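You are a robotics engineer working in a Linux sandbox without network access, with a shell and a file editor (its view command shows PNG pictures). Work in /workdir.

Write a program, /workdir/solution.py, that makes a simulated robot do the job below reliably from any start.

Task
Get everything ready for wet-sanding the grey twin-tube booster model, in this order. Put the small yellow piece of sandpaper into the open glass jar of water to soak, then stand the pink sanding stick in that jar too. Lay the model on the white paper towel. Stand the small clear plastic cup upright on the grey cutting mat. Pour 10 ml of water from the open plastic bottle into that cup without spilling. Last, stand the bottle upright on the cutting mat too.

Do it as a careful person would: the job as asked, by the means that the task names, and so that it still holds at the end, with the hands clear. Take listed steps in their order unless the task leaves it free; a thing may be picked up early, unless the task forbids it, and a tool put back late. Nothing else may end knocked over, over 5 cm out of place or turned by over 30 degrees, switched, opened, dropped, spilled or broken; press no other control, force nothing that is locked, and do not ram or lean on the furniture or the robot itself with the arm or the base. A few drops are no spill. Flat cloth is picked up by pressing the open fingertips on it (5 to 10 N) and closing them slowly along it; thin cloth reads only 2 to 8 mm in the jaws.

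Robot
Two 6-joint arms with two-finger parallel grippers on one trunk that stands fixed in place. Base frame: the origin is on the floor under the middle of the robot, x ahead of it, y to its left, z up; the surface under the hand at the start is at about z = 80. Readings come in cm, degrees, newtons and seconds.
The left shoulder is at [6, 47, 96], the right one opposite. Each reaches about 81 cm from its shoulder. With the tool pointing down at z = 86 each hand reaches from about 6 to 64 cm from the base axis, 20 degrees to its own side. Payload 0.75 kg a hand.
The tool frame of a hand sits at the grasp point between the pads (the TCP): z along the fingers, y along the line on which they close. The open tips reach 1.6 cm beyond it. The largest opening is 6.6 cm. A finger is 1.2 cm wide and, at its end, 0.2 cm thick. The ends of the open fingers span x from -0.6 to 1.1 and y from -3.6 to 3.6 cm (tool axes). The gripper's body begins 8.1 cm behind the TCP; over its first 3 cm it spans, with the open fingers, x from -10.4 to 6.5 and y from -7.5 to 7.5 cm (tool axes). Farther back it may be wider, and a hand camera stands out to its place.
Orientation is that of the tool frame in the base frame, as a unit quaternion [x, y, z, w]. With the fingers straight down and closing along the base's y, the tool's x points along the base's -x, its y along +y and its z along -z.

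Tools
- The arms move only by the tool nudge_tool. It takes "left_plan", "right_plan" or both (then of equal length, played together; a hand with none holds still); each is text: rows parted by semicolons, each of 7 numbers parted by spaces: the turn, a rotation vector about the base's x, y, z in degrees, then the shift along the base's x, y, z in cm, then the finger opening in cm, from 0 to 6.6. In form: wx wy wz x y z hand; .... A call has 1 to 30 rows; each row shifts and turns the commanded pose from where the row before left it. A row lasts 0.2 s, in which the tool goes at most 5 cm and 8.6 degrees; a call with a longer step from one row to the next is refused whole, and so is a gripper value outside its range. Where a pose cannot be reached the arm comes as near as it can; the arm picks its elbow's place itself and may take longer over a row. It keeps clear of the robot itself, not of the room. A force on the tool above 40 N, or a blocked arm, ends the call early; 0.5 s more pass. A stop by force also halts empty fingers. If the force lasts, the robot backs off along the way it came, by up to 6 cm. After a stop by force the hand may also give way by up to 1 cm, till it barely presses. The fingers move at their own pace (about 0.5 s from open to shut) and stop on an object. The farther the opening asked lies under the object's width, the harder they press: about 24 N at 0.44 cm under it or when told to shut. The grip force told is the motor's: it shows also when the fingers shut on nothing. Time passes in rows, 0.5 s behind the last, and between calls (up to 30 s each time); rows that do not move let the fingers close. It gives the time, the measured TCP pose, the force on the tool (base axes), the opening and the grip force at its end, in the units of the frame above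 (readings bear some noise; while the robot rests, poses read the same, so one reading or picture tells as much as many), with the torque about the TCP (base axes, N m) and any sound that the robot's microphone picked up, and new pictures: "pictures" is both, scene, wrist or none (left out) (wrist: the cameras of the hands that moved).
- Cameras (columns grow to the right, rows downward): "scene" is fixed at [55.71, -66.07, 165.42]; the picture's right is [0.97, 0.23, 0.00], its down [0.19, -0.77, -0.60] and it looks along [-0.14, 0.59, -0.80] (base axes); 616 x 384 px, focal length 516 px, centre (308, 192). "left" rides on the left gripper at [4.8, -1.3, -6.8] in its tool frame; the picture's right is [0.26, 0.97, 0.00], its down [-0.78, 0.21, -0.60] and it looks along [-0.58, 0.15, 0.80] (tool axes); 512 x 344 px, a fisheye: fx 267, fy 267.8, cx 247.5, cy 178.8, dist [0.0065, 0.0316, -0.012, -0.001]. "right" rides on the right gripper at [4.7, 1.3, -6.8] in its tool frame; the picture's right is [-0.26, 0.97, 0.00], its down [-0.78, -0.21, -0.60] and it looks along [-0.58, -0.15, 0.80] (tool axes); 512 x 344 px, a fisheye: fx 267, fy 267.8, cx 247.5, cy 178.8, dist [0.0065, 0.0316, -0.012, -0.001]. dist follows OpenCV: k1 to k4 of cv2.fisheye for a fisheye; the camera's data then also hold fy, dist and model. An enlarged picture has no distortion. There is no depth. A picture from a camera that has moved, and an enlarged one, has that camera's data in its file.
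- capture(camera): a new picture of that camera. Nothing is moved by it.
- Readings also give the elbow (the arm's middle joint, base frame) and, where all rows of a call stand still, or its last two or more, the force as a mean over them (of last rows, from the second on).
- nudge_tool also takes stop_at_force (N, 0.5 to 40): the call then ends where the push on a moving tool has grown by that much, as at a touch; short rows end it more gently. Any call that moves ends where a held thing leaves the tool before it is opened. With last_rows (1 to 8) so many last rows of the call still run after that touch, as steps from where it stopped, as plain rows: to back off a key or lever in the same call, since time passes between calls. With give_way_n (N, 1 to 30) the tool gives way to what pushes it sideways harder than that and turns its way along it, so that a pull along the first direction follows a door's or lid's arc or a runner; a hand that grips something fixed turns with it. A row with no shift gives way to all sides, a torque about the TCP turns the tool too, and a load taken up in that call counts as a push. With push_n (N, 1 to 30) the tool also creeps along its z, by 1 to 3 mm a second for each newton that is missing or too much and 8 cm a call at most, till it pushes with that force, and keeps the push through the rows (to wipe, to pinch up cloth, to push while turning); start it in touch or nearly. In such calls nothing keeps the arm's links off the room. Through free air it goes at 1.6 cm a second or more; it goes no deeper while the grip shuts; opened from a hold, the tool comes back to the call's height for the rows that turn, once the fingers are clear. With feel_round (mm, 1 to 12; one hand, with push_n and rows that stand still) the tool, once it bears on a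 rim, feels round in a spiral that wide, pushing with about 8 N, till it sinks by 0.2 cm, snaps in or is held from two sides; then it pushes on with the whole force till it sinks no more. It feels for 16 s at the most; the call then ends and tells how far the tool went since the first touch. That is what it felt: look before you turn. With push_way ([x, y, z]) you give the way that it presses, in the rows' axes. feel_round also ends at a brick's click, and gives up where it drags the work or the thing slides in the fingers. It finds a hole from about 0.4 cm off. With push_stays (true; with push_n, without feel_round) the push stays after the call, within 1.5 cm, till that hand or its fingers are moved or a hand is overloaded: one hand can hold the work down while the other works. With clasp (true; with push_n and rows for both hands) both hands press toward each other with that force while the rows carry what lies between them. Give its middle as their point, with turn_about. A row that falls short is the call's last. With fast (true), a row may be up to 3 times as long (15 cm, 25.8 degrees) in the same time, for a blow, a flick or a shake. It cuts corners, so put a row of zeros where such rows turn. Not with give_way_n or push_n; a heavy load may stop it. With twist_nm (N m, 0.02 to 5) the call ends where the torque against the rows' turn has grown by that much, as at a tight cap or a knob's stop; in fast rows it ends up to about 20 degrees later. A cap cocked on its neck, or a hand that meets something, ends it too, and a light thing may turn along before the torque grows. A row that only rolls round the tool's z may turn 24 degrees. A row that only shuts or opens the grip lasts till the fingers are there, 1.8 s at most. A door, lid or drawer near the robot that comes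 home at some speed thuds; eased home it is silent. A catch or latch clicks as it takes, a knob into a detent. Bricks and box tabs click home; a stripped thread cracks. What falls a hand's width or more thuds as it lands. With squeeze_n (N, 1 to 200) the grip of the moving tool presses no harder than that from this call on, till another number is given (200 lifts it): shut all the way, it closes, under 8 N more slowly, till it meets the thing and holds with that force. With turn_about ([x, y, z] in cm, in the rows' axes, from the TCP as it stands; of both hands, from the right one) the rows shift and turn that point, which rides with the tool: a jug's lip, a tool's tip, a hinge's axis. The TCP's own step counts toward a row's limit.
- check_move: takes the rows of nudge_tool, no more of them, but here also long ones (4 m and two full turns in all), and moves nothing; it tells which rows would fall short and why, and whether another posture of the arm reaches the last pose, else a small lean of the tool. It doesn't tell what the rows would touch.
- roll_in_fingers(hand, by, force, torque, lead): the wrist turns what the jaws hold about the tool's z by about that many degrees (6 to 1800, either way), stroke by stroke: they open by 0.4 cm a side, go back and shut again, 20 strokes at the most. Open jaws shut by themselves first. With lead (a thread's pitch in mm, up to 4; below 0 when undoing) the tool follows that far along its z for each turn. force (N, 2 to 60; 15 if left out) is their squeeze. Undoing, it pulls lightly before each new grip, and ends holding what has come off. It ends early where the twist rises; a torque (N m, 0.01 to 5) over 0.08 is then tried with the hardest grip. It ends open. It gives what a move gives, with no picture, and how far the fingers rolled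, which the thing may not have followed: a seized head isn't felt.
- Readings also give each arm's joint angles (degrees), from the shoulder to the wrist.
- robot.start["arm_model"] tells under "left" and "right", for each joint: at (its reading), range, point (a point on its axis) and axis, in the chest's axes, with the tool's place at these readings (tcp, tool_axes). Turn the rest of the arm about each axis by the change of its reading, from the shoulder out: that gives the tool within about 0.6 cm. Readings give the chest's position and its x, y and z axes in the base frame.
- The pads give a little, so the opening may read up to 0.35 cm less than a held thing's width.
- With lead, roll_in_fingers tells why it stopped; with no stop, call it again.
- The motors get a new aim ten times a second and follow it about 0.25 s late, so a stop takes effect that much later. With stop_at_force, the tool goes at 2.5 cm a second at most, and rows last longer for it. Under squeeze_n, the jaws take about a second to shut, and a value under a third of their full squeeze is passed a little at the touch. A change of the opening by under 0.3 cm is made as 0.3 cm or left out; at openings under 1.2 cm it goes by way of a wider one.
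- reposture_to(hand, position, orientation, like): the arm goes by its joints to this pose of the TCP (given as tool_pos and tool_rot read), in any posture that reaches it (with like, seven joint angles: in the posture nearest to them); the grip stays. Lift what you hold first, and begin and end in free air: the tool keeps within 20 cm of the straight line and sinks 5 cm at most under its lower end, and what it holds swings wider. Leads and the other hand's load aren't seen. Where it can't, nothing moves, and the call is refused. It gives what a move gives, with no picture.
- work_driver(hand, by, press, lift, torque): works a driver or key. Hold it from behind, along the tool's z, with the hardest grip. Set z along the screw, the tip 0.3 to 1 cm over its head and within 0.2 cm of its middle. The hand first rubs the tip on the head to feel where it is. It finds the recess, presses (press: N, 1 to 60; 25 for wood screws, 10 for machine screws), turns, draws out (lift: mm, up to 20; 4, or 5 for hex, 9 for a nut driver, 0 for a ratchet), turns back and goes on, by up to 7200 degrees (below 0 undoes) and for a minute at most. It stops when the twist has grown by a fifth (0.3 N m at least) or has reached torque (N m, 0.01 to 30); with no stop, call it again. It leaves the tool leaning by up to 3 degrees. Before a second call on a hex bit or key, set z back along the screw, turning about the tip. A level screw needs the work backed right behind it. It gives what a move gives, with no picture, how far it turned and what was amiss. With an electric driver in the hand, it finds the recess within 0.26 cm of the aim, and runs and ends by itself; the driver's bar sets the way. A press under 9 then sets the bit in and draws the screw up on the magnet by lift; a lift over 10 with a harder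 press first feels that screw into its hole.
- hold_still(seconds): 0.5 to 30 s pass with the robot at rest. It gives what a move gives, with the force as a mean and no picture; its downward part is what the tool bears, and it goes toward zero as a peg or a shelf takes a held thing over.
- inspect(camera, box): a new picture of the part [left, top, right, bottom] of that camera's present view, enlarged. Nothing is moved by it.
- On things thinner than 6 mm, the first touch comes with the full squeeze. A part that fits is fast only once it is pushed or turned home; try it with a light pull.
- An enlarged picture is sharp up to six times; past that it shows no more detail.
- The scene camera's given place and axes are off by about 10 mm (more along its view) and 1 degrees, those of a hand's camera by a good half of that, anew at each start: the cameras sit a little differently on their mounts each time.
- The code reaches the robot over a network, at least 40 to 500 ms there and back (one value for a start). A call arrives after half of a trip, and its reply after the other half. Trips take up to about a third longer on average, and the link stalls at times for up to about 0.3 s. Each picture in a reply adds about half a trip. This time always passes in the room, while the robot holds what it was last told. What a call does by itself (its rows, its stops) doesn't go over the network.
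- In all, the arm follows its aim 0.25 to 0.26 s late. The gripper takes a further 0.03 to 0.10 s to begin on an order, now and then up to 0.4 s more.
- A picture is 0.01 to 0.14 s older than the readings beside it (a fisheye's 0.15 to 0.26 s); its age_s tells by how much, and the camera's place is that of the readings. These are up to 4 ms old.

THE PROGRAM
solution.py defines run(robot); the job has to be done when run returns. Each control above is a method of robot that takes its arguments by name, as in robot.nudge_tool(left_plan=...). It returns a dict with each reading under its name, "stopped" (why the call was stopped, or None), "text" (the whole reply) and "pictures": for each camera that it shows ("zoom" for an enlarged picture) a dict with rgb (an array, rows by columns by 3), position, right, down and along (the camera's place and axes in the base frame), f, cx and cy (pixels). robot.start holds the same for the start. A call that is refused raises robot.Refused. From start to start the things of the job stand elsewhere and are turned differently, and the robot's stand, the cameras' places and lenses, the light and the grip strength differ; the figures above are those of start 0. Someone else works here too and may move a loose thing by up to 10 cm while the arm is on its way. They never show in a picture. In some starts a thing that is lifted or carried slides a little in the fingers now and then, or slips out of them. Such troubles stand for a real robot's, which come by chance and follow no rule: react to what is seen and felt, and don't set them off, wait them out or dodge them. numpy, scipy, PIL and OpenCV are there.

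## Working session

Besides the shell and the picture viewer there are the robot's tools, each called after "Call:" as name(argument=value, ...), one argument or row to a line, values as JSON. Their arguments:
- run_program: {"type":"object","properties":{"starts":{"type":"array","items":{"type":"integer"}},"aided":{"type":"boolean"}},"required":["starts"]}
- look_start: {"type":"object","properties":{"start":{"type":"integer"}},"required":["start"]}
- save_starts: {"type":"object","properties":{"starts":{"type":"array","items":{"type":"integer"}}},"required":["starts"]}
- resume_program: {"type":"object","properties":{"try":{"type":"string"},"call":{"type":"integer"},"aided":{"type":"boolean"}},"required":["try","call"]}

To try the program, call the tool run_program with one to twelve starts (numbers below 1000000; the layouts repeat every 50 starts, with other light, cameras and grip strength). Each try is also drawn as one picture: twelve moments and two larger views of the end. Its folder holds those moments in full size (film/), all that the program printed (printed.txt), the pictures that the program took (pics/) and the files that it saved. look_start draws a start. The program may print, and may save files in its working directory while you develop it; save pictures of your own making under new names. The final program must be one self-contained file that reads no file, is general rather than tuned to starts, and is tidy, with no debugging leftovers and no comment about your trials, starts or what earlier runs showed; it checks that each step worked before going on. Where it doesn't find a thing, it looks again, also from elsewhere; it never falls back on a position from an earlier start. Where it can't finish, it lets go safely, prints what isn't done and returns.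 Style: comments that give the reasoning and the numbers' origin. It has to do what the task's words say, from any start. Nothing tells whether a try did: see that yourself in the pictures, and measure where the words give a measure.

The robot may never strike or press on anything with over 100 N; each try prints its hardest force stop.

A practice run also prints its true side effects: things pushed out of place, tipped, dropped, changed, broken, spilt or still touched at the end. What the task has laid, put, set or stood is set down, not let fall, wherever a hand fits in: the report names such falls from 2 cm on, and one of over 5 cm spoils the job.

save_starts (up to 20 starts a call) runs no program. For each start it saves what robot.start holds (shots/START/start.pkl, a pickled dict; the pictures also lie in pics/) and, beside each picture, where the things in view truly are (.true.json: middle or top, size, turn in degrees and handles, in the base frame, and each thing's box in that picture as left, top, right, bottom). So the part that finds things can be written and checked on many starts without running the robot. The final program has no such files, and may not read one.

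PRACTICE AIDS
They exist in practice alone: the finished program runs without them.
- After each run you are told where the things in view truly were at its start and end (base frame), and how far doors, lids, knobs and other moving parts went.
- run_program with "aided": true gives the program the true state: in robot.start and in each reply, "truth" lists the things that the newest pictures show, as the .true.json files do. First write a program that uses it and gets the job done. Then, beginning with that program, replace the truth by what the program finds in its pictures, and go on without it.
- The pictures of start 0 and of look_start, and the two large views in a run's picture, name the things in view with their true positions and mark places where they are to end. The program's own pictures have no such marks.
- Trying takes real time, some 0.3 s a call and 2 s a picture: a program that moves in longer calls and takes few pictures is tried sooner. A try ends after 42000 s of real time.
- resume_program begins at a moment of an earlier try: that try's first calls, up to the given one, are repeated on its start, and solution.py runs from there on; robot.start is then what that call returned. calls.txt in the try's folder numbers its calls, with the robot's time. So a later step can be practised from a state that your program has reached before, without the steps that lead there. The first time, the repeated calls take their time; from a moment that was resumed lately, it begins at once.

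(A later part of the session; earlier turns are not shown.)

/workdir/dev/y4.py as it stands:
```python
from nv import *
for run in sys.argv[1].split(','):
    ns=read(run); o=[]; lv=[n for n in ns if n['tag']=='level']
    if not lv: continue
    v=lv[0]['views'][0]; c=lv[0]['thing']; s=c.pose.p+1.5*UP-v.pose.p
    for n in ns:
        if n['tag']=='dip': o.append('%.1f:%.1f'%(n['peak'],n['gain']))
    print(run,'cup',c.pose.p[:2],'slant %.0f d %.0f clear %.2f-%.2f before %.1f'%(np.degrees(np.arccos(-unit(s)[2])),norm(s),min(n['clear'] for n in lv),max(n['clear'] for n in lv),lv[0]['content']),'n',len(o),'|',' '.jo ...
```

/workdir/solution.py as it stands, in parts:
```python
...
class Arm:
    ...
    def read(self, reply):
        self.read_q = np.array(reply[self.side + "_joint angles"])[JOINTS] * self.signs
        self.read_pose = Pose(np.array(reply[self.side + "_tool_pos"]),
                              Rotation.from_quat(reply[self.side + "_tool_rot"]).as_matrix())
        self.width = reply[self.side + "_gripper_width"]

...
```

Call:
run_program(
  starts=[122,128],
)

```text
start 122: the program ran to its end; ended at 749 s after 418 calls; force stops 0; side effects: none; picture: runs/034_start122/film.png
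truly, at the start (base frame, cm): curled sandpaper middle [38.5, -21.5, 80.2], its own corners [[38.5, -18.6, 80.0], [35.8, -22.6, 80.0], [38.6, -24.4, 80.0], [41.2, -20.4, 80.0]], 100% lying open; rinse jar middle [50.2, -21.5, 83.7], turned -113.0 degrees; fine sanding stick middle [29.8, -15.2, 80.4], turned -119.0 degrees; twin booster model middle [65.3, -15.3, 81.8], turned -126.0 degrees; paper towel middle [46.0, -42.0, 80.0], its own corners [[37.4, -28.5, 80.3], [39.1, -56.4, 80.1], [54.6, -55.5, 80.0], [52.9, -27.6, 80.3]], 100% lying open; water cup middle [45.0, -7.5, 81.9], turned -152.0 degrees; cutting mat top [72.5, -14.0, 80.2], turned -90.0 degrees; water bottle middle [40.3, 7.4, 88.1], turned -24.0 degrees; unpainted model wing middle [60.0, 17.5, 80.2], turned -95.0 degrees; stirring stick middle [56.5, 27.0, 80.1], turned -87.0 degrees
truly, at the end (base frame, cm): curled sandpaper middle [50.3, -21.5, 80.8], its own corners [[48.2, -23.3, 80.4], [52.8, -22.0, 80.6], [52.4, -20.5, 80.6], [48.0, -20.0, 80.7]], 83% lying open; rinse jar middle [50.2, -21.5, 83.7], turned -113.0 degrees; fine sanding stick middle [51.0, -22.9, 87.2], turned -60.0 degrees; twin booster model middle [46.1, -41.7, 81.7], turned -86.0 degrees; paper towel middle [46.0, -42.0, 80.0], its own corners [[37.4, -28.6, 80.3], [39.1, -56.4, 80.1], [54.6, -55.5, 80.0], [52.9, -27.6, 80.3]], 100% lying open; water cup middle [58.8, -7.1, 82.1], turned -115.0 degrees; cutting mat top [72.5, -14.0, 80.2], turned -90.0 degrees; water bottle middle [63.8, -14.8, 88.3], turned -82.0 degrees; paint shaker plug middle [40.0, 60.3, 88.0], turned 0.0 degrees
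truly, parts that move: black clamp handle turns from 0 (shut) to 40 (open) degrees: -0 at the start, -0 to -0 on the way, -0 at the end; shaker jar holder turns from -50 (shut) to 50 (open) degrees: 0 at the start, 0 to 0 on the way, 0 at the end; shaker switch turns from -13 (shut) to 13 (open) degrees: -13 at the start, -13 to -13 on the way, -13 at the end; booth fan switch turns from -13 (shut) to 13 (open) degrees: -13 at the start, -13 to -13 on the way, -13 at the end; booth light switch turns from -13 (shut) to 13 (open) degrees: -13 at the start, -13 to -13 on the way, -13 at the end
calibrated on 5 + 6 pictures, to 0.32 px
done: sandpaper into the jar
done: sanding stick into the jar
done: model onto the towel
done: cup onto the mat
trying again, as the bottle has slid too far down in the fingers
poured 9.6 ml
done: 10 ml into the cup, bottle onto the mat

start 128: the program ran to its end; ended at 486 s after 339 calls; force stops 0; side effects: none; picture: runs/034_start128/film.png
truly, at the start (base frame, cm): curled sandpaper middle [33.5, -21.5, 80.2], its own corners [[33.5, -18.6, 80.0], [30.8, -22.6, 80.0], [33.6, -24.4, 80.0], [36.2, -20.4, 80.0]], 100% lying open; rinse jar middle [45.3, -21.4, 83.7], turned -154.0 degrees; fine sanding stick middle [25.5, -12.4, 80.4], turned 52.0 degrees; twin booster model middle [60.3, -15.3, 81.8], turned -126.0 degrees; paper towel middle [41.0, -42.0, 80.0], its own corners [[32.4, -28.5, 80.3], [34.1, -56.4, 80.1], [49.6, -55.5, 80.0], [47.9, -27.6, 80.3]], 100% lying open; water cup middle [39.0, -8.0, 81.9], turned -176.0 degrees; cutting mat top [67.5, -14.0, 80.2], turned -90.0 degrees; water bottle middle [34.1, 11.3, 88.1], turned -106.0 degrees; unpainted model wing middle [55.0, 17.5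, 80.2], turned -95.0 degrees; black clamp handle middle [62.5, 10.5, 80.7], turned to -0.0 degrees (shut 0.0, open 40.0); stirring stick middle [51.5, 27.0, 80.1], turned -87.0 degrees; cutting mat middle [67.2, -19.9, 80.1], turned -90.0 degrees; spring clamp middle [63.7, 11.7, 80.6], turned -52.0 degrees; display base middle [58.0, -52.5, 81.0], turned -90.0 degrees
truly, at the end (base frame, cm): curled sandpaper middle [45.4, -21.7, 81.4], its own corners [[43.2, -23.0, 82.4], [47.7, -22.6, 81.4], [47.6, -21.2, 80.8], [43.1, -20.6, 80.4]], 64% lying open; rinse jar middle [45.3, -21.4, 83.7], turned -154.0 degrees; fine sanding stick middle [44.7, -21.2, 87.8], turned -51.0 degrees; twin booster model middle [40.8, -41.8, 81.7], turned -89.0 degrees; paper towel middle [41.0, -42.1, 80.0], its own corners [[32.5, -28.6, 80.4], [34.0, -56.5, 80.1], [49.5, -55.6, 80.0], [47.9, -27.7, 80.3]], 100% lying open; water cup middle [54.3, -10.1, 82.1], turned -169.0 degrees; cutting mat top [67.5, -14.0, 80.2], turned -90.0 degrees; water bottle middle [57.3, -2.2, 88.3], turned -50.0 degrees; paint shaker plug middle [35.0, 60.3, 88.0], turned 0.0 degrees
truly, parts that move: black clamp handle turns from 0 (shut) to 40 (open) degrees: -0 at the start, -0 to -0 on the way, -0 at the end; shaker jar holder turns from -50 (shut) to 50 (open) degrees: 0 at the start, 0 to 0 on the way, 0 at the end; shaker switch turns from -13 (shut) to 13 (open) degrees: -13 at the start, -13 to -13 on the way, -13 at the end; booth fan switch turns from -13 (shut) to 13 (open) degrees: -13 at the start, -13 to -13 on the way, -13 at the end
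calibrated on 5 + 6 pictures, to 0.28 px
done: sandpaper into the jar
done: sanding stick into the jar
done: model onto the towel
done: cup onto the mat
poured 9.3 ml
done: 10 ml into the cup, bottle onto the mat
```

```bash
cd /workdir; cp solution.py dev/old/solution_034.py; python3 - <<'E'
import glob,collections,re,os
c=collections.defaultdict(list)
for d in sorted(glob.glob('runs/*_start*')):
    r,s=re.match(r'runs/(\d+)_start(\d+)',d).groups()
    p=open(d+'/printed.txt').read() if os.path.exists(d+'/printed.txt') else ''
    if int(r)>=20 and 'calibrated' in p: c[int(s)%50].append(f"{r}:{s}{'*' if 'poured' in p else ''}")
for k in range(35): print(k,c[k])
E
```

```text
0 ['020:0', '021:0', '022:0*']
1 ['021:1*']
2 ['021:2*', '023:2', '031:2']
3 ['020:3*', '022:3*']
4 ['021:4*']
5 ['021:5*']
6 ['021:6*']
7 ['022:7*', '023:7', '031:57']
8 ['021:8*']
9 ['022:9*']
10 ['021:10*']
11 ['020:11', '021:11*']
12 ['022:12*']
13 ['022:13*']
14 ['022:14*']
15 ['022:15*', '023:15', '031:15']
16 ['022:16*']
17 ['021:17', '023:17']
18 ['022:18*']
19 ['023:19', '031:19', '032:69']
20 ['023:20', '032:70*']
21 ['031:21', '032:71*']
22 ['023:22', '032:72', '034:122*']
23 ['023:23', '032:73*']
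24 ['023:24', '032:74*']
25 ['031:25', '032:75*']
26 ['031:26', '032:76*']
27 ['021:27*', '023:27', '031:27']
28 ['023:28', '032:78*', '034:128*']
29 ['020:29', '021:29']
30 ['031:30', '032:80*']
31 ['023:31', '032:81*']
32 ['031:32']
33 ['031:33']
34 ['031:34', '032:84*']
```

```bash
cd /workdir; cat > dev/wrapper.py <<'E'
import sys; sys.path.insert(0,'/workdir/dev')
import core, harness
def run(robot):
    core.run(harness.spy(robot))
E
cp dev/wrapper.py solution.py
```

```text
(no output)
```

Call:
run_program(
  starts=[117,129,132,133,119,101,102,104,105,108,113,127],
  aided=true,
)

```text
start 117: the program ran to its end; ended at 514 s after 366 calls; force stops 0; side effects: none; picture: runs/035_start117/film.png
truly, at the start (base frame, cm): curled sandpaper middle [33.5, -16.5, 80.2], its own corners [[33.5, -13.6, 80.0], [30.8, -17.6, 80.0], [33.6, -19.4, 80.0], [36.2, -15.4, 80.0]], 100% lying open; rinse jar middle [37.4, 2.9, 83.7], turned -74.0 degrees; fine sanding stick middle [33.5, -10.6, 80.4], turned -11.0 degrees; twin booster model middle [60.3, -10.3, 81.8], turned -126.0 degrees; paper towel middle [41.0, -37.0, 80.0], its own corners [[32.4, -23.5, 80.3], [34.1, -51.4, 80.1], [49.6, -50.5, 80.0], [47.9, -22.6, 80.3]], 100% lying open; water cup middle [45.9, 3.8, 81.9], turned 18.0 degrees; cutting mat top [67.5, -9.0, 80.2], turned -90.0 degrees; water bottle middle [41.7, 19.8, 88.1], turned 27.0 degrees; unpainted model wing middle [55.0, 22.5, 80.2], turned -95.0 degrees; stirring stick middle [51.5, 32.0, 80.1], turned -87.0 degrees; black clamp handle middle [62.5, 15.5, 80.7], turned to -0.0 degrees (shut 0.0, open 40.0); cutting mat middle [67.2, -14.9, 80.1], turned -90.0 degrees; spring clamp middle [63.7, 16.7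, 80.6], turned -52.0 degrees
truly, at the end (base frame, cm): curled sandpaper middle [37.5, 2.6, 80.9], its own corners [[39.8, 1.9, 80.8], [36.5, 5.1, 80.6], [34.7, 2.8, 80.9], [39.0, 0.8, 80.4]], 76% lying open; rinse jar middle [37.4, 2.9, 83.7], turned -74.0 degrees; fine sanding stick middle [36.4, 1.6, 87.3], turned 51.0 degrees; twin booster model middle [41.3, -36.6, 81.7], turned -87.0 degrees; paper towel middle [41.0, -37.0, 80.0], its own corners [[32.4, -23.6, 80.4], [34.1, -51.4, 80.1], [49.6, -50.5, 80.0], [47.9, -22.6, 80.3]], 100% lying open; water cup middle [55.5, 2.8, 82.1], turned 96.0 degrees; cutting mat top [67.5, -9.0, 80.2], turned -90.0 degrees; water bottle middle [63.5, 2.8, 88.3], turned 84.0 degrees
truly, parts that move: black clamp handle turns from 0 (shut) to 40 (open) degrees: -0 at the start, -0 to -0 on the way, -0 at the end; shaker switch turns from -13 (shut) to 13 (open) degrees: -13 at the start, -13 to -13 on the way, -13 at the end; booth fan switch turns from -13 (shut) to 13 (open) degrees: -13 at the start, -13 to -13 on the way, -13 at the end; booth light switch turns from -13 (shut) to 13 (open) degrees: -13 at the start, -13 to -13 on the way, -13 at the end
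calibrated on 5 + 6 pictures, to 0.28 px
done: sandpaper into the jar
done: sanding stick into the jar
done: model onto the towel
done: cup onto the mat
poured 10.9 ml
done: 10 ml into the cup, bottle onto the mat

start 129: the program ran to its end; ended at 517 s after 342 calls; force stops 0; side effects: something was spilt; picture: runs/035_start129/film.png
truly, at the start (base frame, cm): curled sandpaper middle [38.5, -21.5, 80.2], its own corners [[38.5, -18.6, 80.0], [35.8, -22.6, 80.0], [38.6, -24.4, 80.0], [41.2, -20.4, 80.0]], 100% lying open; rinse jar middle [46.0, -23.5, 83.7], turned -160.0 degrees; fine sanding stick middle [34.4, -14.7, 80.4], turned 15.0 degrees; twin booster model middle [65.3, -15.3, 81.8], turned -126.0 degrees; paper towel middle [46.0, -42.0, 80.0], its own corners [[37.4, -28.5, 80.3], [39.1, -56.4, 80.1], [54.6, -55.5, 80.0], [52.9, -27.6, 80.3]], 100% lying open; water cup middle [44.1, -4.6, 81.9], turned -40.0 degrees; cutting mat top [72.5, -14.0, 80.2], turned -90.0 degrees; water bottle middle [41.9, 18.5, 88.1], turned 99.0 degrees; unpainted model wing middle [60.0, 17.5, 80.2], turned -95.0 degrees; stirring stick middle [56.5, 27.0, 80.1], turned -87.0 degrees
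truly, at the end (base frame, cm): rinse jar middle [46.0, -23.5, 83.7], turned -160.0 degrees; fine sanding stick middle [46.6, -25.0, 87.3], turned 110.0 degrees; twin booster model middle [46.2, -41.9, 81.7], turned -86.0 degrees; paper towel middle [46.0, -42.0, 80.0], its own corners [[37.4, -28.5, 80.4], [39.1, -56.4, 80.1], [54.6, -55.5, 80.0], [52.9, -27.6, 80.3]], 100% lying open; water cup middle [59.1, -6.8, 82.1], turned -3.0 degrees; cutting mat top [72.5, -14.0, 80.2], turned -90.0 degrees; water bottle middle [63.7, -0.6, 88.3], turned 50.0 degrees; paint shaker plug middle [40.0, 60.3, 88.0], turned 0.0 degrees
truly, parts that move: black clamp handle turns from 0 (shut) to 40 (open) degrees: -0 at the start, -0 to -0 on the way, -0 at the end; shaker jar holder turns from -50 (shut) to 50 (open) degrees: 0 at the start, 0 to 0 on the way, 0 at the end; shaker switch turns from -13 (shut) to 13 (open) degrees: -13 at the start, -13 to -13 on the way, -13 at the end; booth fan switch turns from -13 (shut) to 13 (open) degrees: -13 at the start, -13 to -13 on the way, -13 at the end
calibrated on 4 + 6 pictures, to 0.27 px
done: sandpaper into the jar
done: sanding stick into the jar
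done: model onto the towel
done: cup onto the mat
poured 9.4 ml
done: 10 ml into the cup, bottle onto the mat

start 132: the program ran to its end; ended at 563 s after 346 calls; force stops 0; side effects: none; picture: runs/035_start132/film.png
truly, at the start (base frame, cm): curled sandpaper middle [33.5, -16.5, 80.2], its own corners [[33.5, -13.6, 80.0], [30.8, -17.6, 80.0], [33.6, -19.4, 80.0], [36.2, -15.4, 80.0]], 100% lying open; rinse jar middle [42.6, -9.4, 83.7], turned -125.0 degrees; fine sanding stick middle [29.5, -1.7, 80.4], turned -147.0 degrees; twin booster model middle [60.3, -10.4, 81.8], turned -126.0 degrees; paper towel middle [41.0, -37.0, 80.0], its own corners [[32.4, -23.6, 80.3], [34.1, -51.4, 80.1], [49.6, -50.5, 80.0], [47.9, -22.6, 80.3]], 100% lying open; water cup middle [47.2, 12.7, 81.9], turned 37.0 degrees; cutting mat top [67.5, -9.0, 80.2], turned -90.0 degrees; water bottle middle [27.5, 13.1, 88.1], turned -112.0 degrees; unpainted model wing middle [55.0, 22.5, 80.2], turned -95.0 degrees; stirring stick middle [51.5, 32.0, 80.1], turned -87.0 degrees; black clamp handle middle [62.5, 15.5, 80.7], turned to -0.0 degrees (shut 0.0, open 40.0)
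truly, at the end (base frame, cm): curled sandpaper middle [42.7, -9.3, 80.7], its own corners [[41.0, -11.5, 80.6], [45.2, -9.4, 80.4], [44.5, -7.8, 80.8], [40.1, -8.5, 80.4]], 77% lying open; rinse jar middle [42.6, -9.4, 83.7], turned -125.0 degrees; fine sanding stick middle [41.9, -7.4, 87.9], turned 111.0 degrees; twin booster model middle [41.2, -36.2, 81.7], turned -85.0 degrees; paper towel middle [41.1, -37.0, 80.0], its own corners [[32.4, -23.6, 80.4], [34.3, -51.5, 80.1], [49.8, -50.5, 80.0], [47.8, -22.6, 80.3]], 100% lying open; water cup middle [54.0, 4.8, 82.1], turned -17.0 degrees; cutting mat top [67.5, -9.0, 80.2], turned -90.0 degrees; water bottle middle [62.0, 2.6, 88.3], turned -40.0 degrees
truly, parts that move: black clamp handle turns from 0 (shut) to 40 (open) degrees: -0 at the start, -0 to -0 on the way, -0 at the end; shaker jar holder turns from -50 (shut) to 50 (open) degrees: 0 at the start, 0 to 0 on the way, 0 at the end; shaker switch turns from -13 (shut) to 13 (open) degrees: -13 at the start, -13 to -13 on the way, -13 at the end; booth fan switch turns from -13 (shut) to 13 (open) degrees: -13 at the start, -13 to -13 on the way, -13 at the end; booth light switch turns from -13 (shut) to 13 (open) degrees: -13 at the start, -13 to -13 on the way, -13 at the end
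calibrated on 5 + 6 pictures, to 0.28 px
done: sandpaper into the jar
done: sanding stick into the jar
done: model onto the towel
done: cup onto the mat
poured 10.3 ml
done: 10 ml into the cup, bottle onto the mat

start 133: the program ran to its end; ended at 601 s after 358 calls; force stops 0; side effects: none; picture: runs/035_start133/film.png
truly, at the start (base frame, cm): curled sandpaper middle [33.5, -16.5, 80.2], its own corners [[33.5, -13.6, 80.0], [30.8, -17.6, 80.0], [33.6, -19.4, 80.0], [36.2, -15.4, 80.0]], 100% lying open; rinse jar middle [28.2, -6.2, 83.7], turned -73.0 degrees; fine sanding stick middle [27.5, 1.3, 80.4], turned -12.0 degrees; twin booster model middle [60.3, -10.3, 81.8], turned -126.0 degrees; paper towel middle [41.0, -37.0, 80.0], its own corners [[32.4, -23.5, 80.3], [34.1, -51.4, 80.1], [49.6, -50.5, 80.0], [47.9, -22.6, 80.3]], 100% lying open; water cup middle [44.2, -0.9, 81.9], turned -45.0 degrees; cutting mat top [67.5, -9.0, 80.2], turned -90.0 degrees; water bottle middle [38.6, 24.1, 88.1], turned 28.0 degrees; unpainted model wing middle [55.0, 22.5, 80.2], turned -95.0 degrees; stirring stick middle [51.5, 32.0, 80.1], turned -87.0 degrees; black clamp handle middle [62.5, 15.5, 80.7], turned to -0.0 degrees (shut 0.0, open 40.0)
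truly, at the end (base frame, cm): curled sandpaper middle [28.3, -6.2, 81.1], its own corners [[25.9, -7.6, 81.4], [30.5, -7.2, 80.8], [30.6, -5.5, 80.8], [26.1, -4.6, 80.4]], 77% lying open; rinse jar middle [28.2, -6.2, 83.7], turned -73.0 degrees; fine sanding stick middle [27.8, -7.8, 87.3], turned 74.0 degrees; twin booster model middle [41.0, -35.8, 81.7], turned -85.0 degrees; paper towel middle [41.2, -37.0, 80.0], its own corners [[32.4, -23.7, 80.4], [34.5, -51.5, 80.1], [50.0, -50.4, 80.0], [47.8, -22.5, 80.3]], 100% lying open; water cup middle [54.0, 3.1, 82.1], turned -11.0 degrees; cutting mat top [67.5, -9.0, 80.2], turned -90.0 degrees; water bottle middle [62.1, 3.1, 88.3], turned 85.0 degrees
truly, parts that move: black clamp handle turns from 0 (shut) to 40 (open) degrees: -0 at the start, -0 to -0 on the way, -0 at the end; shaker switch turns from -13 (shut) to 13 (open) degrees: -13 at the start, -13 to -13 on the way, -13 at the end; booth fan switch turns from -13 (shut) to 13 (open) degrees: -13 at the start, -13 to -13 on the way, -13 at the end; shaker jar holder turns from -50 (shut) to 50 (open) degrees: 0 at the start, 0 to 0 on the way, 0 at the end
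calibrated on 6 + 6 pictures, to 0.32 px
done: sandpaper into the jar
done: sanding stick into the jar
done: model onto the towel
done: cup onto the mat
poured 10.1 ml
done: 10 ml into the cup, bottle onto the mat

start 119: the program ran to its end; ended at 600 s after 390 calls; force stops 0; side effects: none; picture: runs/035_start119/film.png
truly, at the start (base frame, cm): curled sandpaper middle [33.5, -16.5, 80.2], its own corners [[33.5, -13.6, 80.0], [30.8, -17.6, 80.0], [33.6, -19.4, 80.0], [36.2, -15.4, 80.0]], 100% lying open; rinse jar middle [33.8, -2.7, 83.7], turned 91.0 degrees; fine sanding stick middle [24.8, 10.4, 80.4], turned 89.0 degrees; twin booster model middle [60.3, -10.4, 81.8], turned -126.0 degrees; paper towel middle [41.0, -37.0, 80.0], its own corners [[32.4, -23.6, 80.3], [34.1, -51.4, 80.1], [49.6, -50.5, 80.0], [47.9, -22.6, 80.3]], 100% lying open; water cup middle [41.7, -13.3, 81.9], turned -24.0 degrees; cutting mat top [67.5, -9.0, 80.2], turned -90.0 degrees; water bottle middle [43.4, -0.1, 88.1], turned -44.0 degrees; unpainted model wing middle [55.0, 22.5, 80.2], turned -95.0 degrees; cutting mat middle [67.2, -14.9, 80.1], turned -90.0 degrees; display base middle [58.0, -47.5, 81.0], turned -90.0 degrees; black clamp handle middle [62.5, 15.5, 80.7], turned to -0.0 degrees (shut 0.0, open 40.0); stirring stick middle [51.5, 32.0, 80.1], turned -87.0 degrees
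truly, at the end (base frame, cm): curled sandpaper middle [33.9, -2.7, 80.7], its own corners [[31.7, -4.5, 80.6], [36.3, -3.5, 80.4], [36.0, -1.5, 80.5], [31.6, -1.4, 80.4]], 78% lying open; rinse jar middle [33.8, -2.8, 83.7], turned 91.0 degrees; fine sanding stick middle [33.3, -0.8, 87.9], turned 104.0 degrees; twin booster model middle [41.3, -36.5, 81.7], turned -86.0 degrees; paper towel middle [41.0, -37.0, 80.0], its own corners [[32.5, -23.6, 80.4], [34.2, -51.4, 80.1], [49.6, -50.5, 80.0], [47.9, -22.6, 80.3]], 100% lying open; water cup middle [53.8, -8.3, 82.1], turned -60.0 degrees; cutting mat top [67.5, -9.0, 80.2], turned -90.0 degrees; water bottle middle [60.5, -11.5, 88.3], turned -100.0 degrees
truly, parts that move: black clamp handle turns from 0 (shut) to 40 (open) degrees: -0 at the start, -0 to -0 on the way, -0 at the end; shaker jar holder turns from -50 (shut) to 50 (open) degrees: 0 at the start, 0 to 0 on the way, 0 at the end
calibrated on 6 + 6 pictures, to 0.31 px
done: sandpaper into the jar
done: sanding stick into the jar
done: model onto the towel
done: cup onto the mat
poured 11.0 ml
done: 10 ml into the cup, bottle onto the mat

start 101: the program ran to its end; ended at 503 s after 366 calls; force stops 0; side effects: none; picture: runs/035_start101/film.png
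truly, at the start (base frame, cm): curled sandpaper middle [33.5, -21.5, 80.2], its own corners [[33.5, -18.6, 80.0], [30.8, -22.6, 80.0], [33.6, -24.4, 80.0], [36.2, -20.4, 80.0]], 100% lying open; rinse jar middle [44.6, -23.8, 83.7], turned -1.0 degrees; fine sanding stick middle [27.1, 0.3, 80.4], turned -149.0 degrees; twin booster model middle [60.3, -15.4, 81.8], turned -126.0 degrees; paper towel middle [41.0, -42.0, 80.0], its own corners [[32.4, -28.6, 80.3], [34.1, -56.4, 80.1], [49.6, -55.5, 80.0], [47.9, -27.6, 80.3]], 100% lying open; water cup middle [39.1, -4.8, 81.9], turned -44.0 degrees; cutting mat top [67.5, -14.0, 80.2], turned -90.0 degrees; water bottle middle [34.8, 11.2, 88.1], turned -74.0 degrees; unpainted model wing middle [55.0, 17.5, 80.2], turned -95.0 degrees; stirring stick middle [51.5, 27.0, 80.1], turned -87.0 degrees; black clamp handle middle [62.5, 10.5, 80.7], turned to -0.0 degrees (shut 0.0, open 40.0); spring clamp middle [63.7, 11.7, 80.6], turned -52.0 degrees
truly, at the end (base frame, cm): curled sandpaper middle [44.6, -24.3, 81.7], its own corners [[42.9, -25.9, 83.2], [47.1, -24.2, 81.8], [46.5, -23.3, 80.4], [42.1, -24.5, 80.5]], 52% lying open; rinse jar middle [44.6, -23.8, 83.7], turned -1.0 degrees; fine sanding stick middle [45.0, -25.3, 87.0], turned -72.0 degrees; twin booster model middle [41.1, -41.8, 81.7], turned -86.0 degrees; paper towel middle [41.0, -42.0, 80.0], its own corners [[32.4, -28.6, 80.4], [34.1, -56.4, 80.1], [49.6, -55.5, 80.0], [47.9, -27.6, 80.3]], 100% lying open; water cup middle [54.0, -12.0, 82.1], turned -8.0 degrees; cutting mat top [67.5, -14.0, 80.2], turned -90.0 degrees; water bottle middle [56.2, -3.6, 88.3], turned -95.0 degrees; paint shaker plug middle [35.0, 60.3, 88.0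], turned 0.0 degrees
truly, parts that move: black clamp handle turns from 0 (shut) to 40 (open) degrees: -0 at the start, -0 to -0 on the way, -0 at the end; shaker jar holder turns from -50 (shut) to 50 (open) degrees: 0 at the start, 0 to 0 on the way, 0 at the end; shaker switch turns from -13 (shut) to 13 (open) degrees: -13 at the start, -13 to -13 on the way, -13 at the end; booth fan switch turns from -13 (shut) to 13 (open) degrees: -13 at the start, -13 to -13 on the way, -13 at the end
calibrated on 5 + 6 pictures, to 0.25 px
done: sandpaper into the jar
done: sanding stick into the jar
done: model onto the towel
done: cup onto the mat
poured 10.4 ml
done: 10 ml into the cup, bottle onto the mat

start 102: the program ran to its end; ended at 762 s after 461 calls; force stops 2, the hardest at 40 N; side effects: none; picture: runs/035_start102/film.png
truly, at the start (base frame, cm): curled sandpaper middle [33.5, -16.5, 80.2], its own corners [[33.5, -13.6, 80.0], [30.8, -17.6, 80.0], [33.6, -19.4, 80.0], [36.2, -15.4, 80.0]], 100% lying open; rinse jar middle [44.2, -3.1, 83.7], turned -81.0 degrees; fine sanding stick middle [23.2, -12.9, 80.4], turned 67.0 degrees; twin booster model middle [60.3, -10.4, 81.8], turned -126.0 degrees; paper towel middle [41.0, -37.0, 80.0], its own corners [[32.4, -23.6, 80.3], [34.1, -51.4, 80.1], [49.6, -50.5, 80.0], [47.9, -22.6, 80.3]], 100% lying open; water cup middle [34.4, 3.0, 81.9], turned 83.0 degrees; cutting mat top [67.5, -9.0, 80.2], turned -90.0 degrees; water bottle middle [45.5, 12.6, 88.1], turned -7.0 degrees; unpainted model wing middle [55.0, 22.5, 80.2], turned -95.0 degrees; black clamp handle middle [62.5, 15.5, 80.7], turned to -0.0 degrees (shut 0.0, open 40.0); stirring stick middle [51.5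, 32.0, 80.1], turned -87.0 degrees; cutting mat middle [67.2, -14.9, 80.1], turned -90.0 degrees; spring clamp middle [63.7, 16.7, 80.6], turned -52.0 degrees
truly, at the end (base frame, cm): curled sandpaper middle [44.1, -3.4, 81.5], its own corners [[42.6, -5.2, 82.9], [46.7, -3.2, 81.6], [45.7, -2.2, 80.4], [41.7, -3.1, 80.7]], 56% lying open; rinse jar middle [44.1, -3.1, 83.7], turned -80.0 degrees; fine sanding stick middle [45.3, -4.2, 87.3], turned -43.0 degrees; twin booster model middle [41.2, -37.0, 81.7], turned -84.0 degrees; paper towel middle [41.0, -37.1, 80.0], its own corners [[32.4, -23.6, 80.3], [34.1, -51.5, 80.1], [49.6, -50.5, 80.0], [47.8, -22.6, 80.3]], 100% lying open; water cup middle [55.5, -8.3, 82.1], turned 88.0 degrees; cutting mat top [67.5, -9.0, 80.2], turned -90.0 degrees; water bottle middle [62.5, -13.2, 88.3], turned -16.0 degrees
truly, parts that move: black clamp handle turns from 0 (shut) to 40 (open) degrees: -0 at the start, -0 to -0 on the way, -0 at the end; shaker jar holder turns from -50 (shut) to 50 (open) degrees: 0 at the start, 0 to 0 on the way, 0 at the end; shaker switch turns from -13 (shut) to 13 (open) degrees: -13 at the start, -13 to -13 on the way, -13 at the end; booth fan switch turns from -13 (shut) to 13 (open) degrees: -13 at the start, -13 to -13 on the way, -13 at the end; booth light switch turns from -13 (shut) to 13 (open) degrees: -13 at the start, -13 to -13 on the way, -13 at the end
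calibrated on 5 + 6 pictures, to 0.33 px
done: sandpaper into the jar
done: sanding stick into the jar
done: model onto the towel
done: cup onto the mat
trying again, as the right arm was stopped: stopped in row 3 (right hand): the force on the tool passed its limit at 40 N (the readings are from after the stop); the commanded pose is now the measured one
the bottle is 1.3 cm from where it was taken to be
poured 10.1 ml
done: 10 ml into the cup, bottle onto the mat

start 104: the program ran to its end; ended at 511 s after 339 calls; force stops 0; side effects: none; picture: runs/035_start104/film.png
truly, at the start (base frame, cm): curled sandpaper middle [33.5, -21.5, 80.2], its own corners [[33.5, -18.6, 80.0], [30.8, -22.6, 80.0], [33.6, -24.4, 80.0], [36.2, -20.4, 80.0]], 100% lying open; rinse jar middle [45.2, -13.5, 83.7], turned 122.0 degrees; fine sanding stick middle [31.6, 1.5, 80.4], turned -96.0 degrees; twin booster model middle [60.3, -15.3, 81.8], turned -126.0 degrees; paper towel middle [41.0, -42.0, 80.0], its own corners [[32.4, -28.5, 80.3], [34.1, -56.4, 80.1], [49.6, -55.5, 80.0], [47.9, -27.6, 80.3]], 100% lying open; water cup middle [43.3, 0.7, 81.9], turned -147.0 degrees; cutting mat top [67.5, -14.0, 80.2], turned -90.0 degrees; water bottle middle [43.8, 12.4, 88.1], turned 161.0 degrees; unpainted model wing middle [55.0, 17.5, 80.2], turned -95.0 degrees; stirring stick middle [51.5, 27.0, 80.1], turned -87.0 degrees; black clamp handle middle [62.5, 10.5, 80.7], turned to -0.0 degrees (shut 0.0, open 40.0); spring clamp middle [63.7, 11.7, 80.6], turned -52.0 degrees
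truly, at the end (base frame, cm): curled sandpaper middle [45.4, -14.0, 81.5], its own corners [[43.5, -14.4, 83.6], [47.9, -13.8, 81.9], [47.5, -14.1, 80.4], [43.0, -14.9, 80.4]], 45% lying open; rinse jar middle [45.2, -13.5, 83.7], turned 122.0 degrees; fine sanding stick middle [44.4, -15.1, 87.5], turned -117.0 degrees; twin booster model middle [40.8, -41.8, 81.7], turned -86.0 degrees; paper towel middle [41.0, -42.0, 80.0], its own corners [[32.4, -28.5, 80.3], [34.1, -56.4, 80.1], [49.5, -55.5, 80.0], [47.9, -27.6, 80.3]], 100% lying open; water cup middle [55.5, -6.8, 82.1], turned -168.0 degrees; cutting mat top [67.5, -14.0, 80.2], turned -90.0 degrees; water bottle middle [58.9, -0.5, 88.3], turned -171.0 degrees; paint shaker plug middle [35.0, 60.3, 88.0], turned 0.0 degrees
truly, parts that move: black clamp handle turns from 0 (shut) to 40 (open) degrees: -0 at the start, -0 to -0 on the way, -0 at the end; shaker switch turns from -13 (shut) to 13 (open) degrees: -13 at the start, -13 to -13 on the way, -13 at the end; booth fan switch turns from -13 (shut) to 13 (open) degrees: -13 at the start, -13 to -13 on the way, -13 at the end; shaker jar holder turns from -50 (shut) to 50 (open) degrees: 0 at the start, 0 to 0 on the way, 0 at the end
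calibrated on 5 + 6 pictures, to 0.29 px
done: sandpaper into the jar
done: sanding stick into the jar
done: model onto the towel
done: cup onto the mat
poured 11.0 ml
done: 10 ml into the cup, bottle onto the mat

start 105: the program ran to its end; ended at 633 s after 394 calls; force stops 0; side effects: none; picture: runs/035_start105/film.png
truly, at the start (base frame, cm): curled sandpaper middle [33.5, -16.5, 80.2], its own corners [[33.5, -13.6, 80.0], [30.8, -17.6, 80.0], [33.6, -19.4, 80.0], [36.2, -15.4, 80.0]], 100% lying open; rinse jar middle [43.2, -17.6, 83.7], turned -145.0 degrees; fine sanding stick middle [27.5, 7.4, 80.4], turned 102.0 degrees; twin booster model middle [60.3, -10.3, 81.8], turned -126.0 degrees; paper towel middle [41.0, -37.0, 80.0], its own corners [[32.4, -23.5, 80.3], [34.1, -51.4, 80.1], [49.6, -50.5, 80.0], [47.9, -22.6, 80.3]], 100% lying open; water cup middle [41.8, -2.7, 81.9], turned 63.0 degrees; cutting mat top [67.5, -9.0, 80.2], turned -90.0 degrees; water bottle middle [46.5, 19.4, 88.1], turned -85.0 degrees; unpainted model wing middle [55.0, 22.5, 80.2], turned -95.0 degrees; stirring stick middle [51.5, 32.0, 80.1], turned -87.0 degrees; black clamp handle middle [62.5, 15.5, 80.7], turned to -0.0 degrees (shut 0.0, open 40.0); cutting mat middle [67.2, -14.9, 80.1], turned -90.0 degrees; spring clamp middle [63.7, 16.7, 80.6], turned -52.0 degrees
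truly, at the end (base frame, cm): curled sandpaper middle [43.3, -17.8, 81.4], its own corners [[41.4, -19.5, 82.4], [45.7, -18.4, 81.4], [45.4, -16.8, 80.6], [40.9, -17.2, 80.4]], 64% lying open; rinse jar middle [43.2, -17.6, 83.7], turned -146.0 degrees; fine sanding stick middle [43.8, -19.0, 87.1], turned 116.0 degrees; twin booster model middle [40.5, -36.7, 81.7], turned -86.0 degrees; paper towel middle [41.0, -37.0, 80.0], its own corners [[32.4, -23.5, 80.3], [34.1, -51.4, 80.1], [49.6, -50.5, 80.0], [47.9, -22.6, 80.3]], 100% lying open; water cup middle [55.7, 3.3, 82.1], turned 114.0 degrees; cutting mat top [67.5, -9.0, 80.2], turned -90.0 degrees; water bottle middle [55.8, -5.3, 88.3], turned -140.0 degrees
truly, parts that move: black clamp handle turns from 0 (shut) to 40 (open) degrees: -0 at the start, -0 to -0 on the way, -0 at the end; shaker jar holder turns from -50 (shut) to 50 (open) degrees: 0 at the start, 0 to 0 on the way, 0 at the end; shaker switch turns from -13 (shut) to 13 (open) degrees: -13 at the start, -13 to -13 on the way, -13 at the end
calibrated on 6 + 6 pictures, to 0.29 px
done: sandpaper into the jar
done: sanding stick into the jar
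trying again, as the right arm was stopped: stopped in row 6 (right hand): the held thing left the tool; the commanded pose is now the measured one
the model is 1.8 cm from where it was taken to be
done: model onto the towel
done: cup onto the mat
poured 9.5 ml
done: 10 ml into the cup, bottle onto the mat

start 108: the program ran to its end; ended at 642 s after 405 calls; force stops 0; side effects: none; picture: runs/035_start108/film.png
truly, at the start (base frame, cm): curled sandpaper middle [33.5, -16.5, 80.2], its own corners [[33.5, -13.6, 80.0], [30.8, -17.6, 80.0], [33.6, -19.4, 80.0], [36.2, -15.4, 80.0]], 100% lying open; rinse jar middle [44.8, -13.3, 83.7], turned 166.0 degrees; fine sanding stick middle [30.0, 8.1, 80.4], turned -3.0 degrees; twin booster model middle [60.3, -10.4, 81.8], turned -126.0 degrees; paper towel middle [41.0, -37.0, 80.0], its own corners [[32.4, -23.6, 80.3], [34.1, -51.4, 80.1], [49.6, -50.5, 80.0], [47.9, -22.6, 80.3]], 100% lying open; water cup middle [35.9, -1.0, 81.9], turned 145.0 degrees; cutting mat top [67.5, -9.0, 80.2], turned -90.0 degrees; water bottle middle [45.1, 12.8, 88.1], turned -149.0 degrees; unpainted model wing middle [55.0, 22.5, 80.2], turned -95.0 degrees; stirring stick middle [51.5, 32.0, 80.1], turned -87.0 degrees; black clamp handle middle [62.5, 15.5, 80.7], turned to -0.0 degrees (shut 0.0, open 40.0); spring clamp middle [63.7, 16.7, 80.6], turned -52.0 degrees
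truly, at the end (base frame, cm): curled sandpaper middle [44.7, -12.8, 81.0], its own corners [[42.3, -12.4, 82.2], [46.8, -11.8, 81.7], [47.1, -13.0, 80.4], [42.9, -14.8, 80.4]], 68% lying open; rinse jar middle [44.7, -13.4, 83.7], turned 165.0 degrees; fine sanding stick middle [44.0, -12.0, 87.0], turned -63.0 degrees; twin booster model middle [41.0, -36.4, 81.7], turned -87.0 degrees; paper towel middle [41.0, -37.0, 80.0], its own corners [[32.4, -23.6, 80.4], [34.1, -51.4, 80.1], [49.6, -50.5, 80.0], [47.9, -22.6, 80.3]], 100% lying open; water cup middle [54.0, 2.6, 82.1], turned 125.0 degrees; cutting mat top [67.5, -9.0, 80.2], turned -90.0 degrees; water bottle middle [57.2, -5.3, 88.3], turned 162.0 degrees
truly, parts that move: black clamp handle turns from 0 (shut) to 40 (open) degrees: -0 at the start, -0 to -0 on the way, -0 at the end; shaker switch turns from -13 (shut) to 13 (open) degrees: -13 at the start, -13 to -13 on the way, -13 at the end; booth fan switch turns from -13 (shut) to 13 (open) degrees: -13 at the start, -13 to -13 on the way, -13 at the end
calibrated on 5 + 6 pictures, to 0.31 px
done: sandpaper into the jar
done: sanding stick into the jar
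done: model onto the towel
trying again, as the cup cannot be brought to its place as it is held
done: cup onto the mat
poured 9.6 ml
done: 10 ml into the cup, bottle onto the mat

start 113: the program ran to its end; ended at 586 s after 361 calls; force stops 0; side effects: none; picture: runs/035_start113/film.png
truly, at the start (base frame, cm): curled sandpaper middle [38.5, -21.5, 80.2], its own corners [[38.5, -18.6, 80.0], [35.8, -22.6, 80.0], [38.6, -24.4, 80.0], [41.2, -20.4, 80.0]], 100% lying open; rinse jar middle [40.1, -10.5, 83.7], turned -75.0 degrees; fine sanding stick middle [30.4, -1.6, 80.4], turned -120.0 degrees; twin booster model middle [65.3, -15.3, 81.8], turned -126.0 degrees; paper towel middle [46.0, -42.0, 80.0], its own corners [[37.4, -28.5, 80.3], [39.1, -56.4, 80.1], [54.6, -55.5, 80.0], [52.9, -27.6, 80.3]], 100% lying open; water cup middle [41.3, -0.4, 81.9], turned -2.0 degrees; cutting mat top [72.5, -14.0, 80.2], turned -90.0 degrees; water bottle middle [48.0, 15.2, 88.1], turned -130.0 degrees; unpainted model wing middle [60.0, 17.5, 80.2], turned -95.0 degrees; stirring stick middle [56.5, 27.0, 80.1], turned -87.0 degrees
truly, at the end (base frame, cm): curled sandpaper middle [40.2, -10.4, 80.7], its own corners [[38.4, -12.5, 80.4], [42.7, -10.7, 80.4], [42.1, -8.8, 80.7], [37.7, -9.4, 80.5]], 86% lying open; rinse jar middle [40.1, -10.5, 83.7], turned -76.0 degrees; fine sanding stick middle [41.8, -11.7, 87.9], turned -37.0 degrees; twin booster model middle [46.3, -41.6, 81.7], turned -84.0 degrees; paper towel middle [46.1, -42.0, 80.0], its own corners [[37.4, -28.7, 80.4], [39.4, -56.5, 80.1], [54.8, -55.4, 80.0], [52.8, -27.5, 80.3]], 100% lying open; water cup middle [58.9, -6.7, 82.1], turned 49.0 degrees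; cutting mat top [72.5, -14.0, 80.2], turned -90.0 degrees; water bottle middle [63.7, -0.8, 88.3], turned 170.0 degrees; paint shaker plug middle [40.0, 60.3, 88.0], turned 0.0 degrees
truly, parts that move: shaker switch turns from -13 (shut) to 13 (open) degrees: -13 at the start, -13 to -13 on the way, -13 at the end; black clamp handle turns from 0 (shut) to 40 (open) degrees: -0 at the start, -0 to -0 on the way, -0 at the end; booth fan switch turns from -13 (shut) to 13 (open) degrees: -13 at the start, -13 to -13 on the way, -13 at the end; shaker jar holder turns from -50 (shut) to 50 (open) degrees: 0 at the start, 0 to 0 on the way, 0 at the end
calibrated on 5 + 6 pictures, to 0.36 px
done: sandpaper into the jar
done: sanding stick into the jar
done: model onto the towel
done: cup onto the mat
poured 9.3 ml
done: 10 ml into the cup, bottle onto the mat

start 127: the program ran to its end; ended at 594 s after 419 calls; force stops 0; side effects: none; picture: runs/035_start127/film.png
truly, at the start (base frame, cm): curled sandpaper middle [33.5, -16.5, 80.2], its own corners [[33.5, -13.6, 80.0], [30.8, -17.6, 80.0], [33.6, -19.4, 80.0], [36.2, -15.4, 80.0]], 100% lying open; rinse jar middle [45.6, -5.7, 83.7], turned 94.0 degrees; fine sanding stick middle [24.9, 11.4, 80.4], turned 82.0 degrees; twin booster model middle [60.3, -10.4, 81.8], turned -126.0 degrees; paper towel middle [41.0, -37.0, 80.0], its own corners [[32.4, -23.6, 80.3], [34.1, -51.4, 80.1], [49.6, -50.5, 80.0], [47.9, -22.6, 80.3]], 100% lying open; water cup middle [31.8, -6.1, 81.9], turned 84.0 degrees; cutting mat top [67.5, -9.0, 80.2], turned -90.0 degrees; water bottle middle [38.5, 3.2, 88.1], turned -128.0 degrees; unpainted model wing middle [55.0, 22.5, 80.2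], turned -95.0 degrees; stirring stick middle [51.5, 32.0, 80.1], turned -87.0 degrees; black clamp handle middle [62.5, 15.5, 80.7], turned to -0.0 degrees (shut 0.0, open 40.0); spring clamp middle [63.7, 16.7, 80.6], turned -52.0 degrees
truly, at the end (base frame, cm): curled sandpaper middle [45.8, -5.6, 80.8], its own corners [[45.7, -8.4, 80.4], [47.8, -4.2, 80.4], [46.4, -3.3, 80.9], [43.2, -6.4, 80.4]], 80% lying open; rinse jar middle [45.6, -5.7, 83.7], turned 94.0 degrees; fine sanding stick middle [44.9, -3.7, 88.0], turned -71.0 degrees; twin booster model middle [41.0, -35.7, 81.7], turned -85.0 degrees; paper towel middle [41.1, -37.0, 80.0], its own corners [[32.4, -23.6, 80.4], [34.2, -51.5, 80.1], [49.7, -50.5, 80.0], [47.9, -22.6, 80.3]], 100% lying open; water cup middle [55.5, -8.3, 82.1], turned 86.0 degrees; cutting mat top [67.5, -9.0, 80.2], turned -90.0 degrees; water bottle middle [62.0, -13.1, 88.3], turned 166.0 degrees
truly, parts that move: black clamp handle turns from 0 (shut) to 40 (open) degrees: -0 at the start, -0 to -0 on the way, -0 at the end; shaker switch turns from -13 (shut) to 13 (open) degrees: -13 at the start, -13 to -13 on the way, -13 at the end
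calibrated on 6 + 6 pictures, to 0.25 px
done: sandpaper into the jar
done: sanding stick into the jar
done: model onto the towel
done: cup onto the mat
poured 10.4 ml
done: 10 ml into the cup, bottle onto the mat
```

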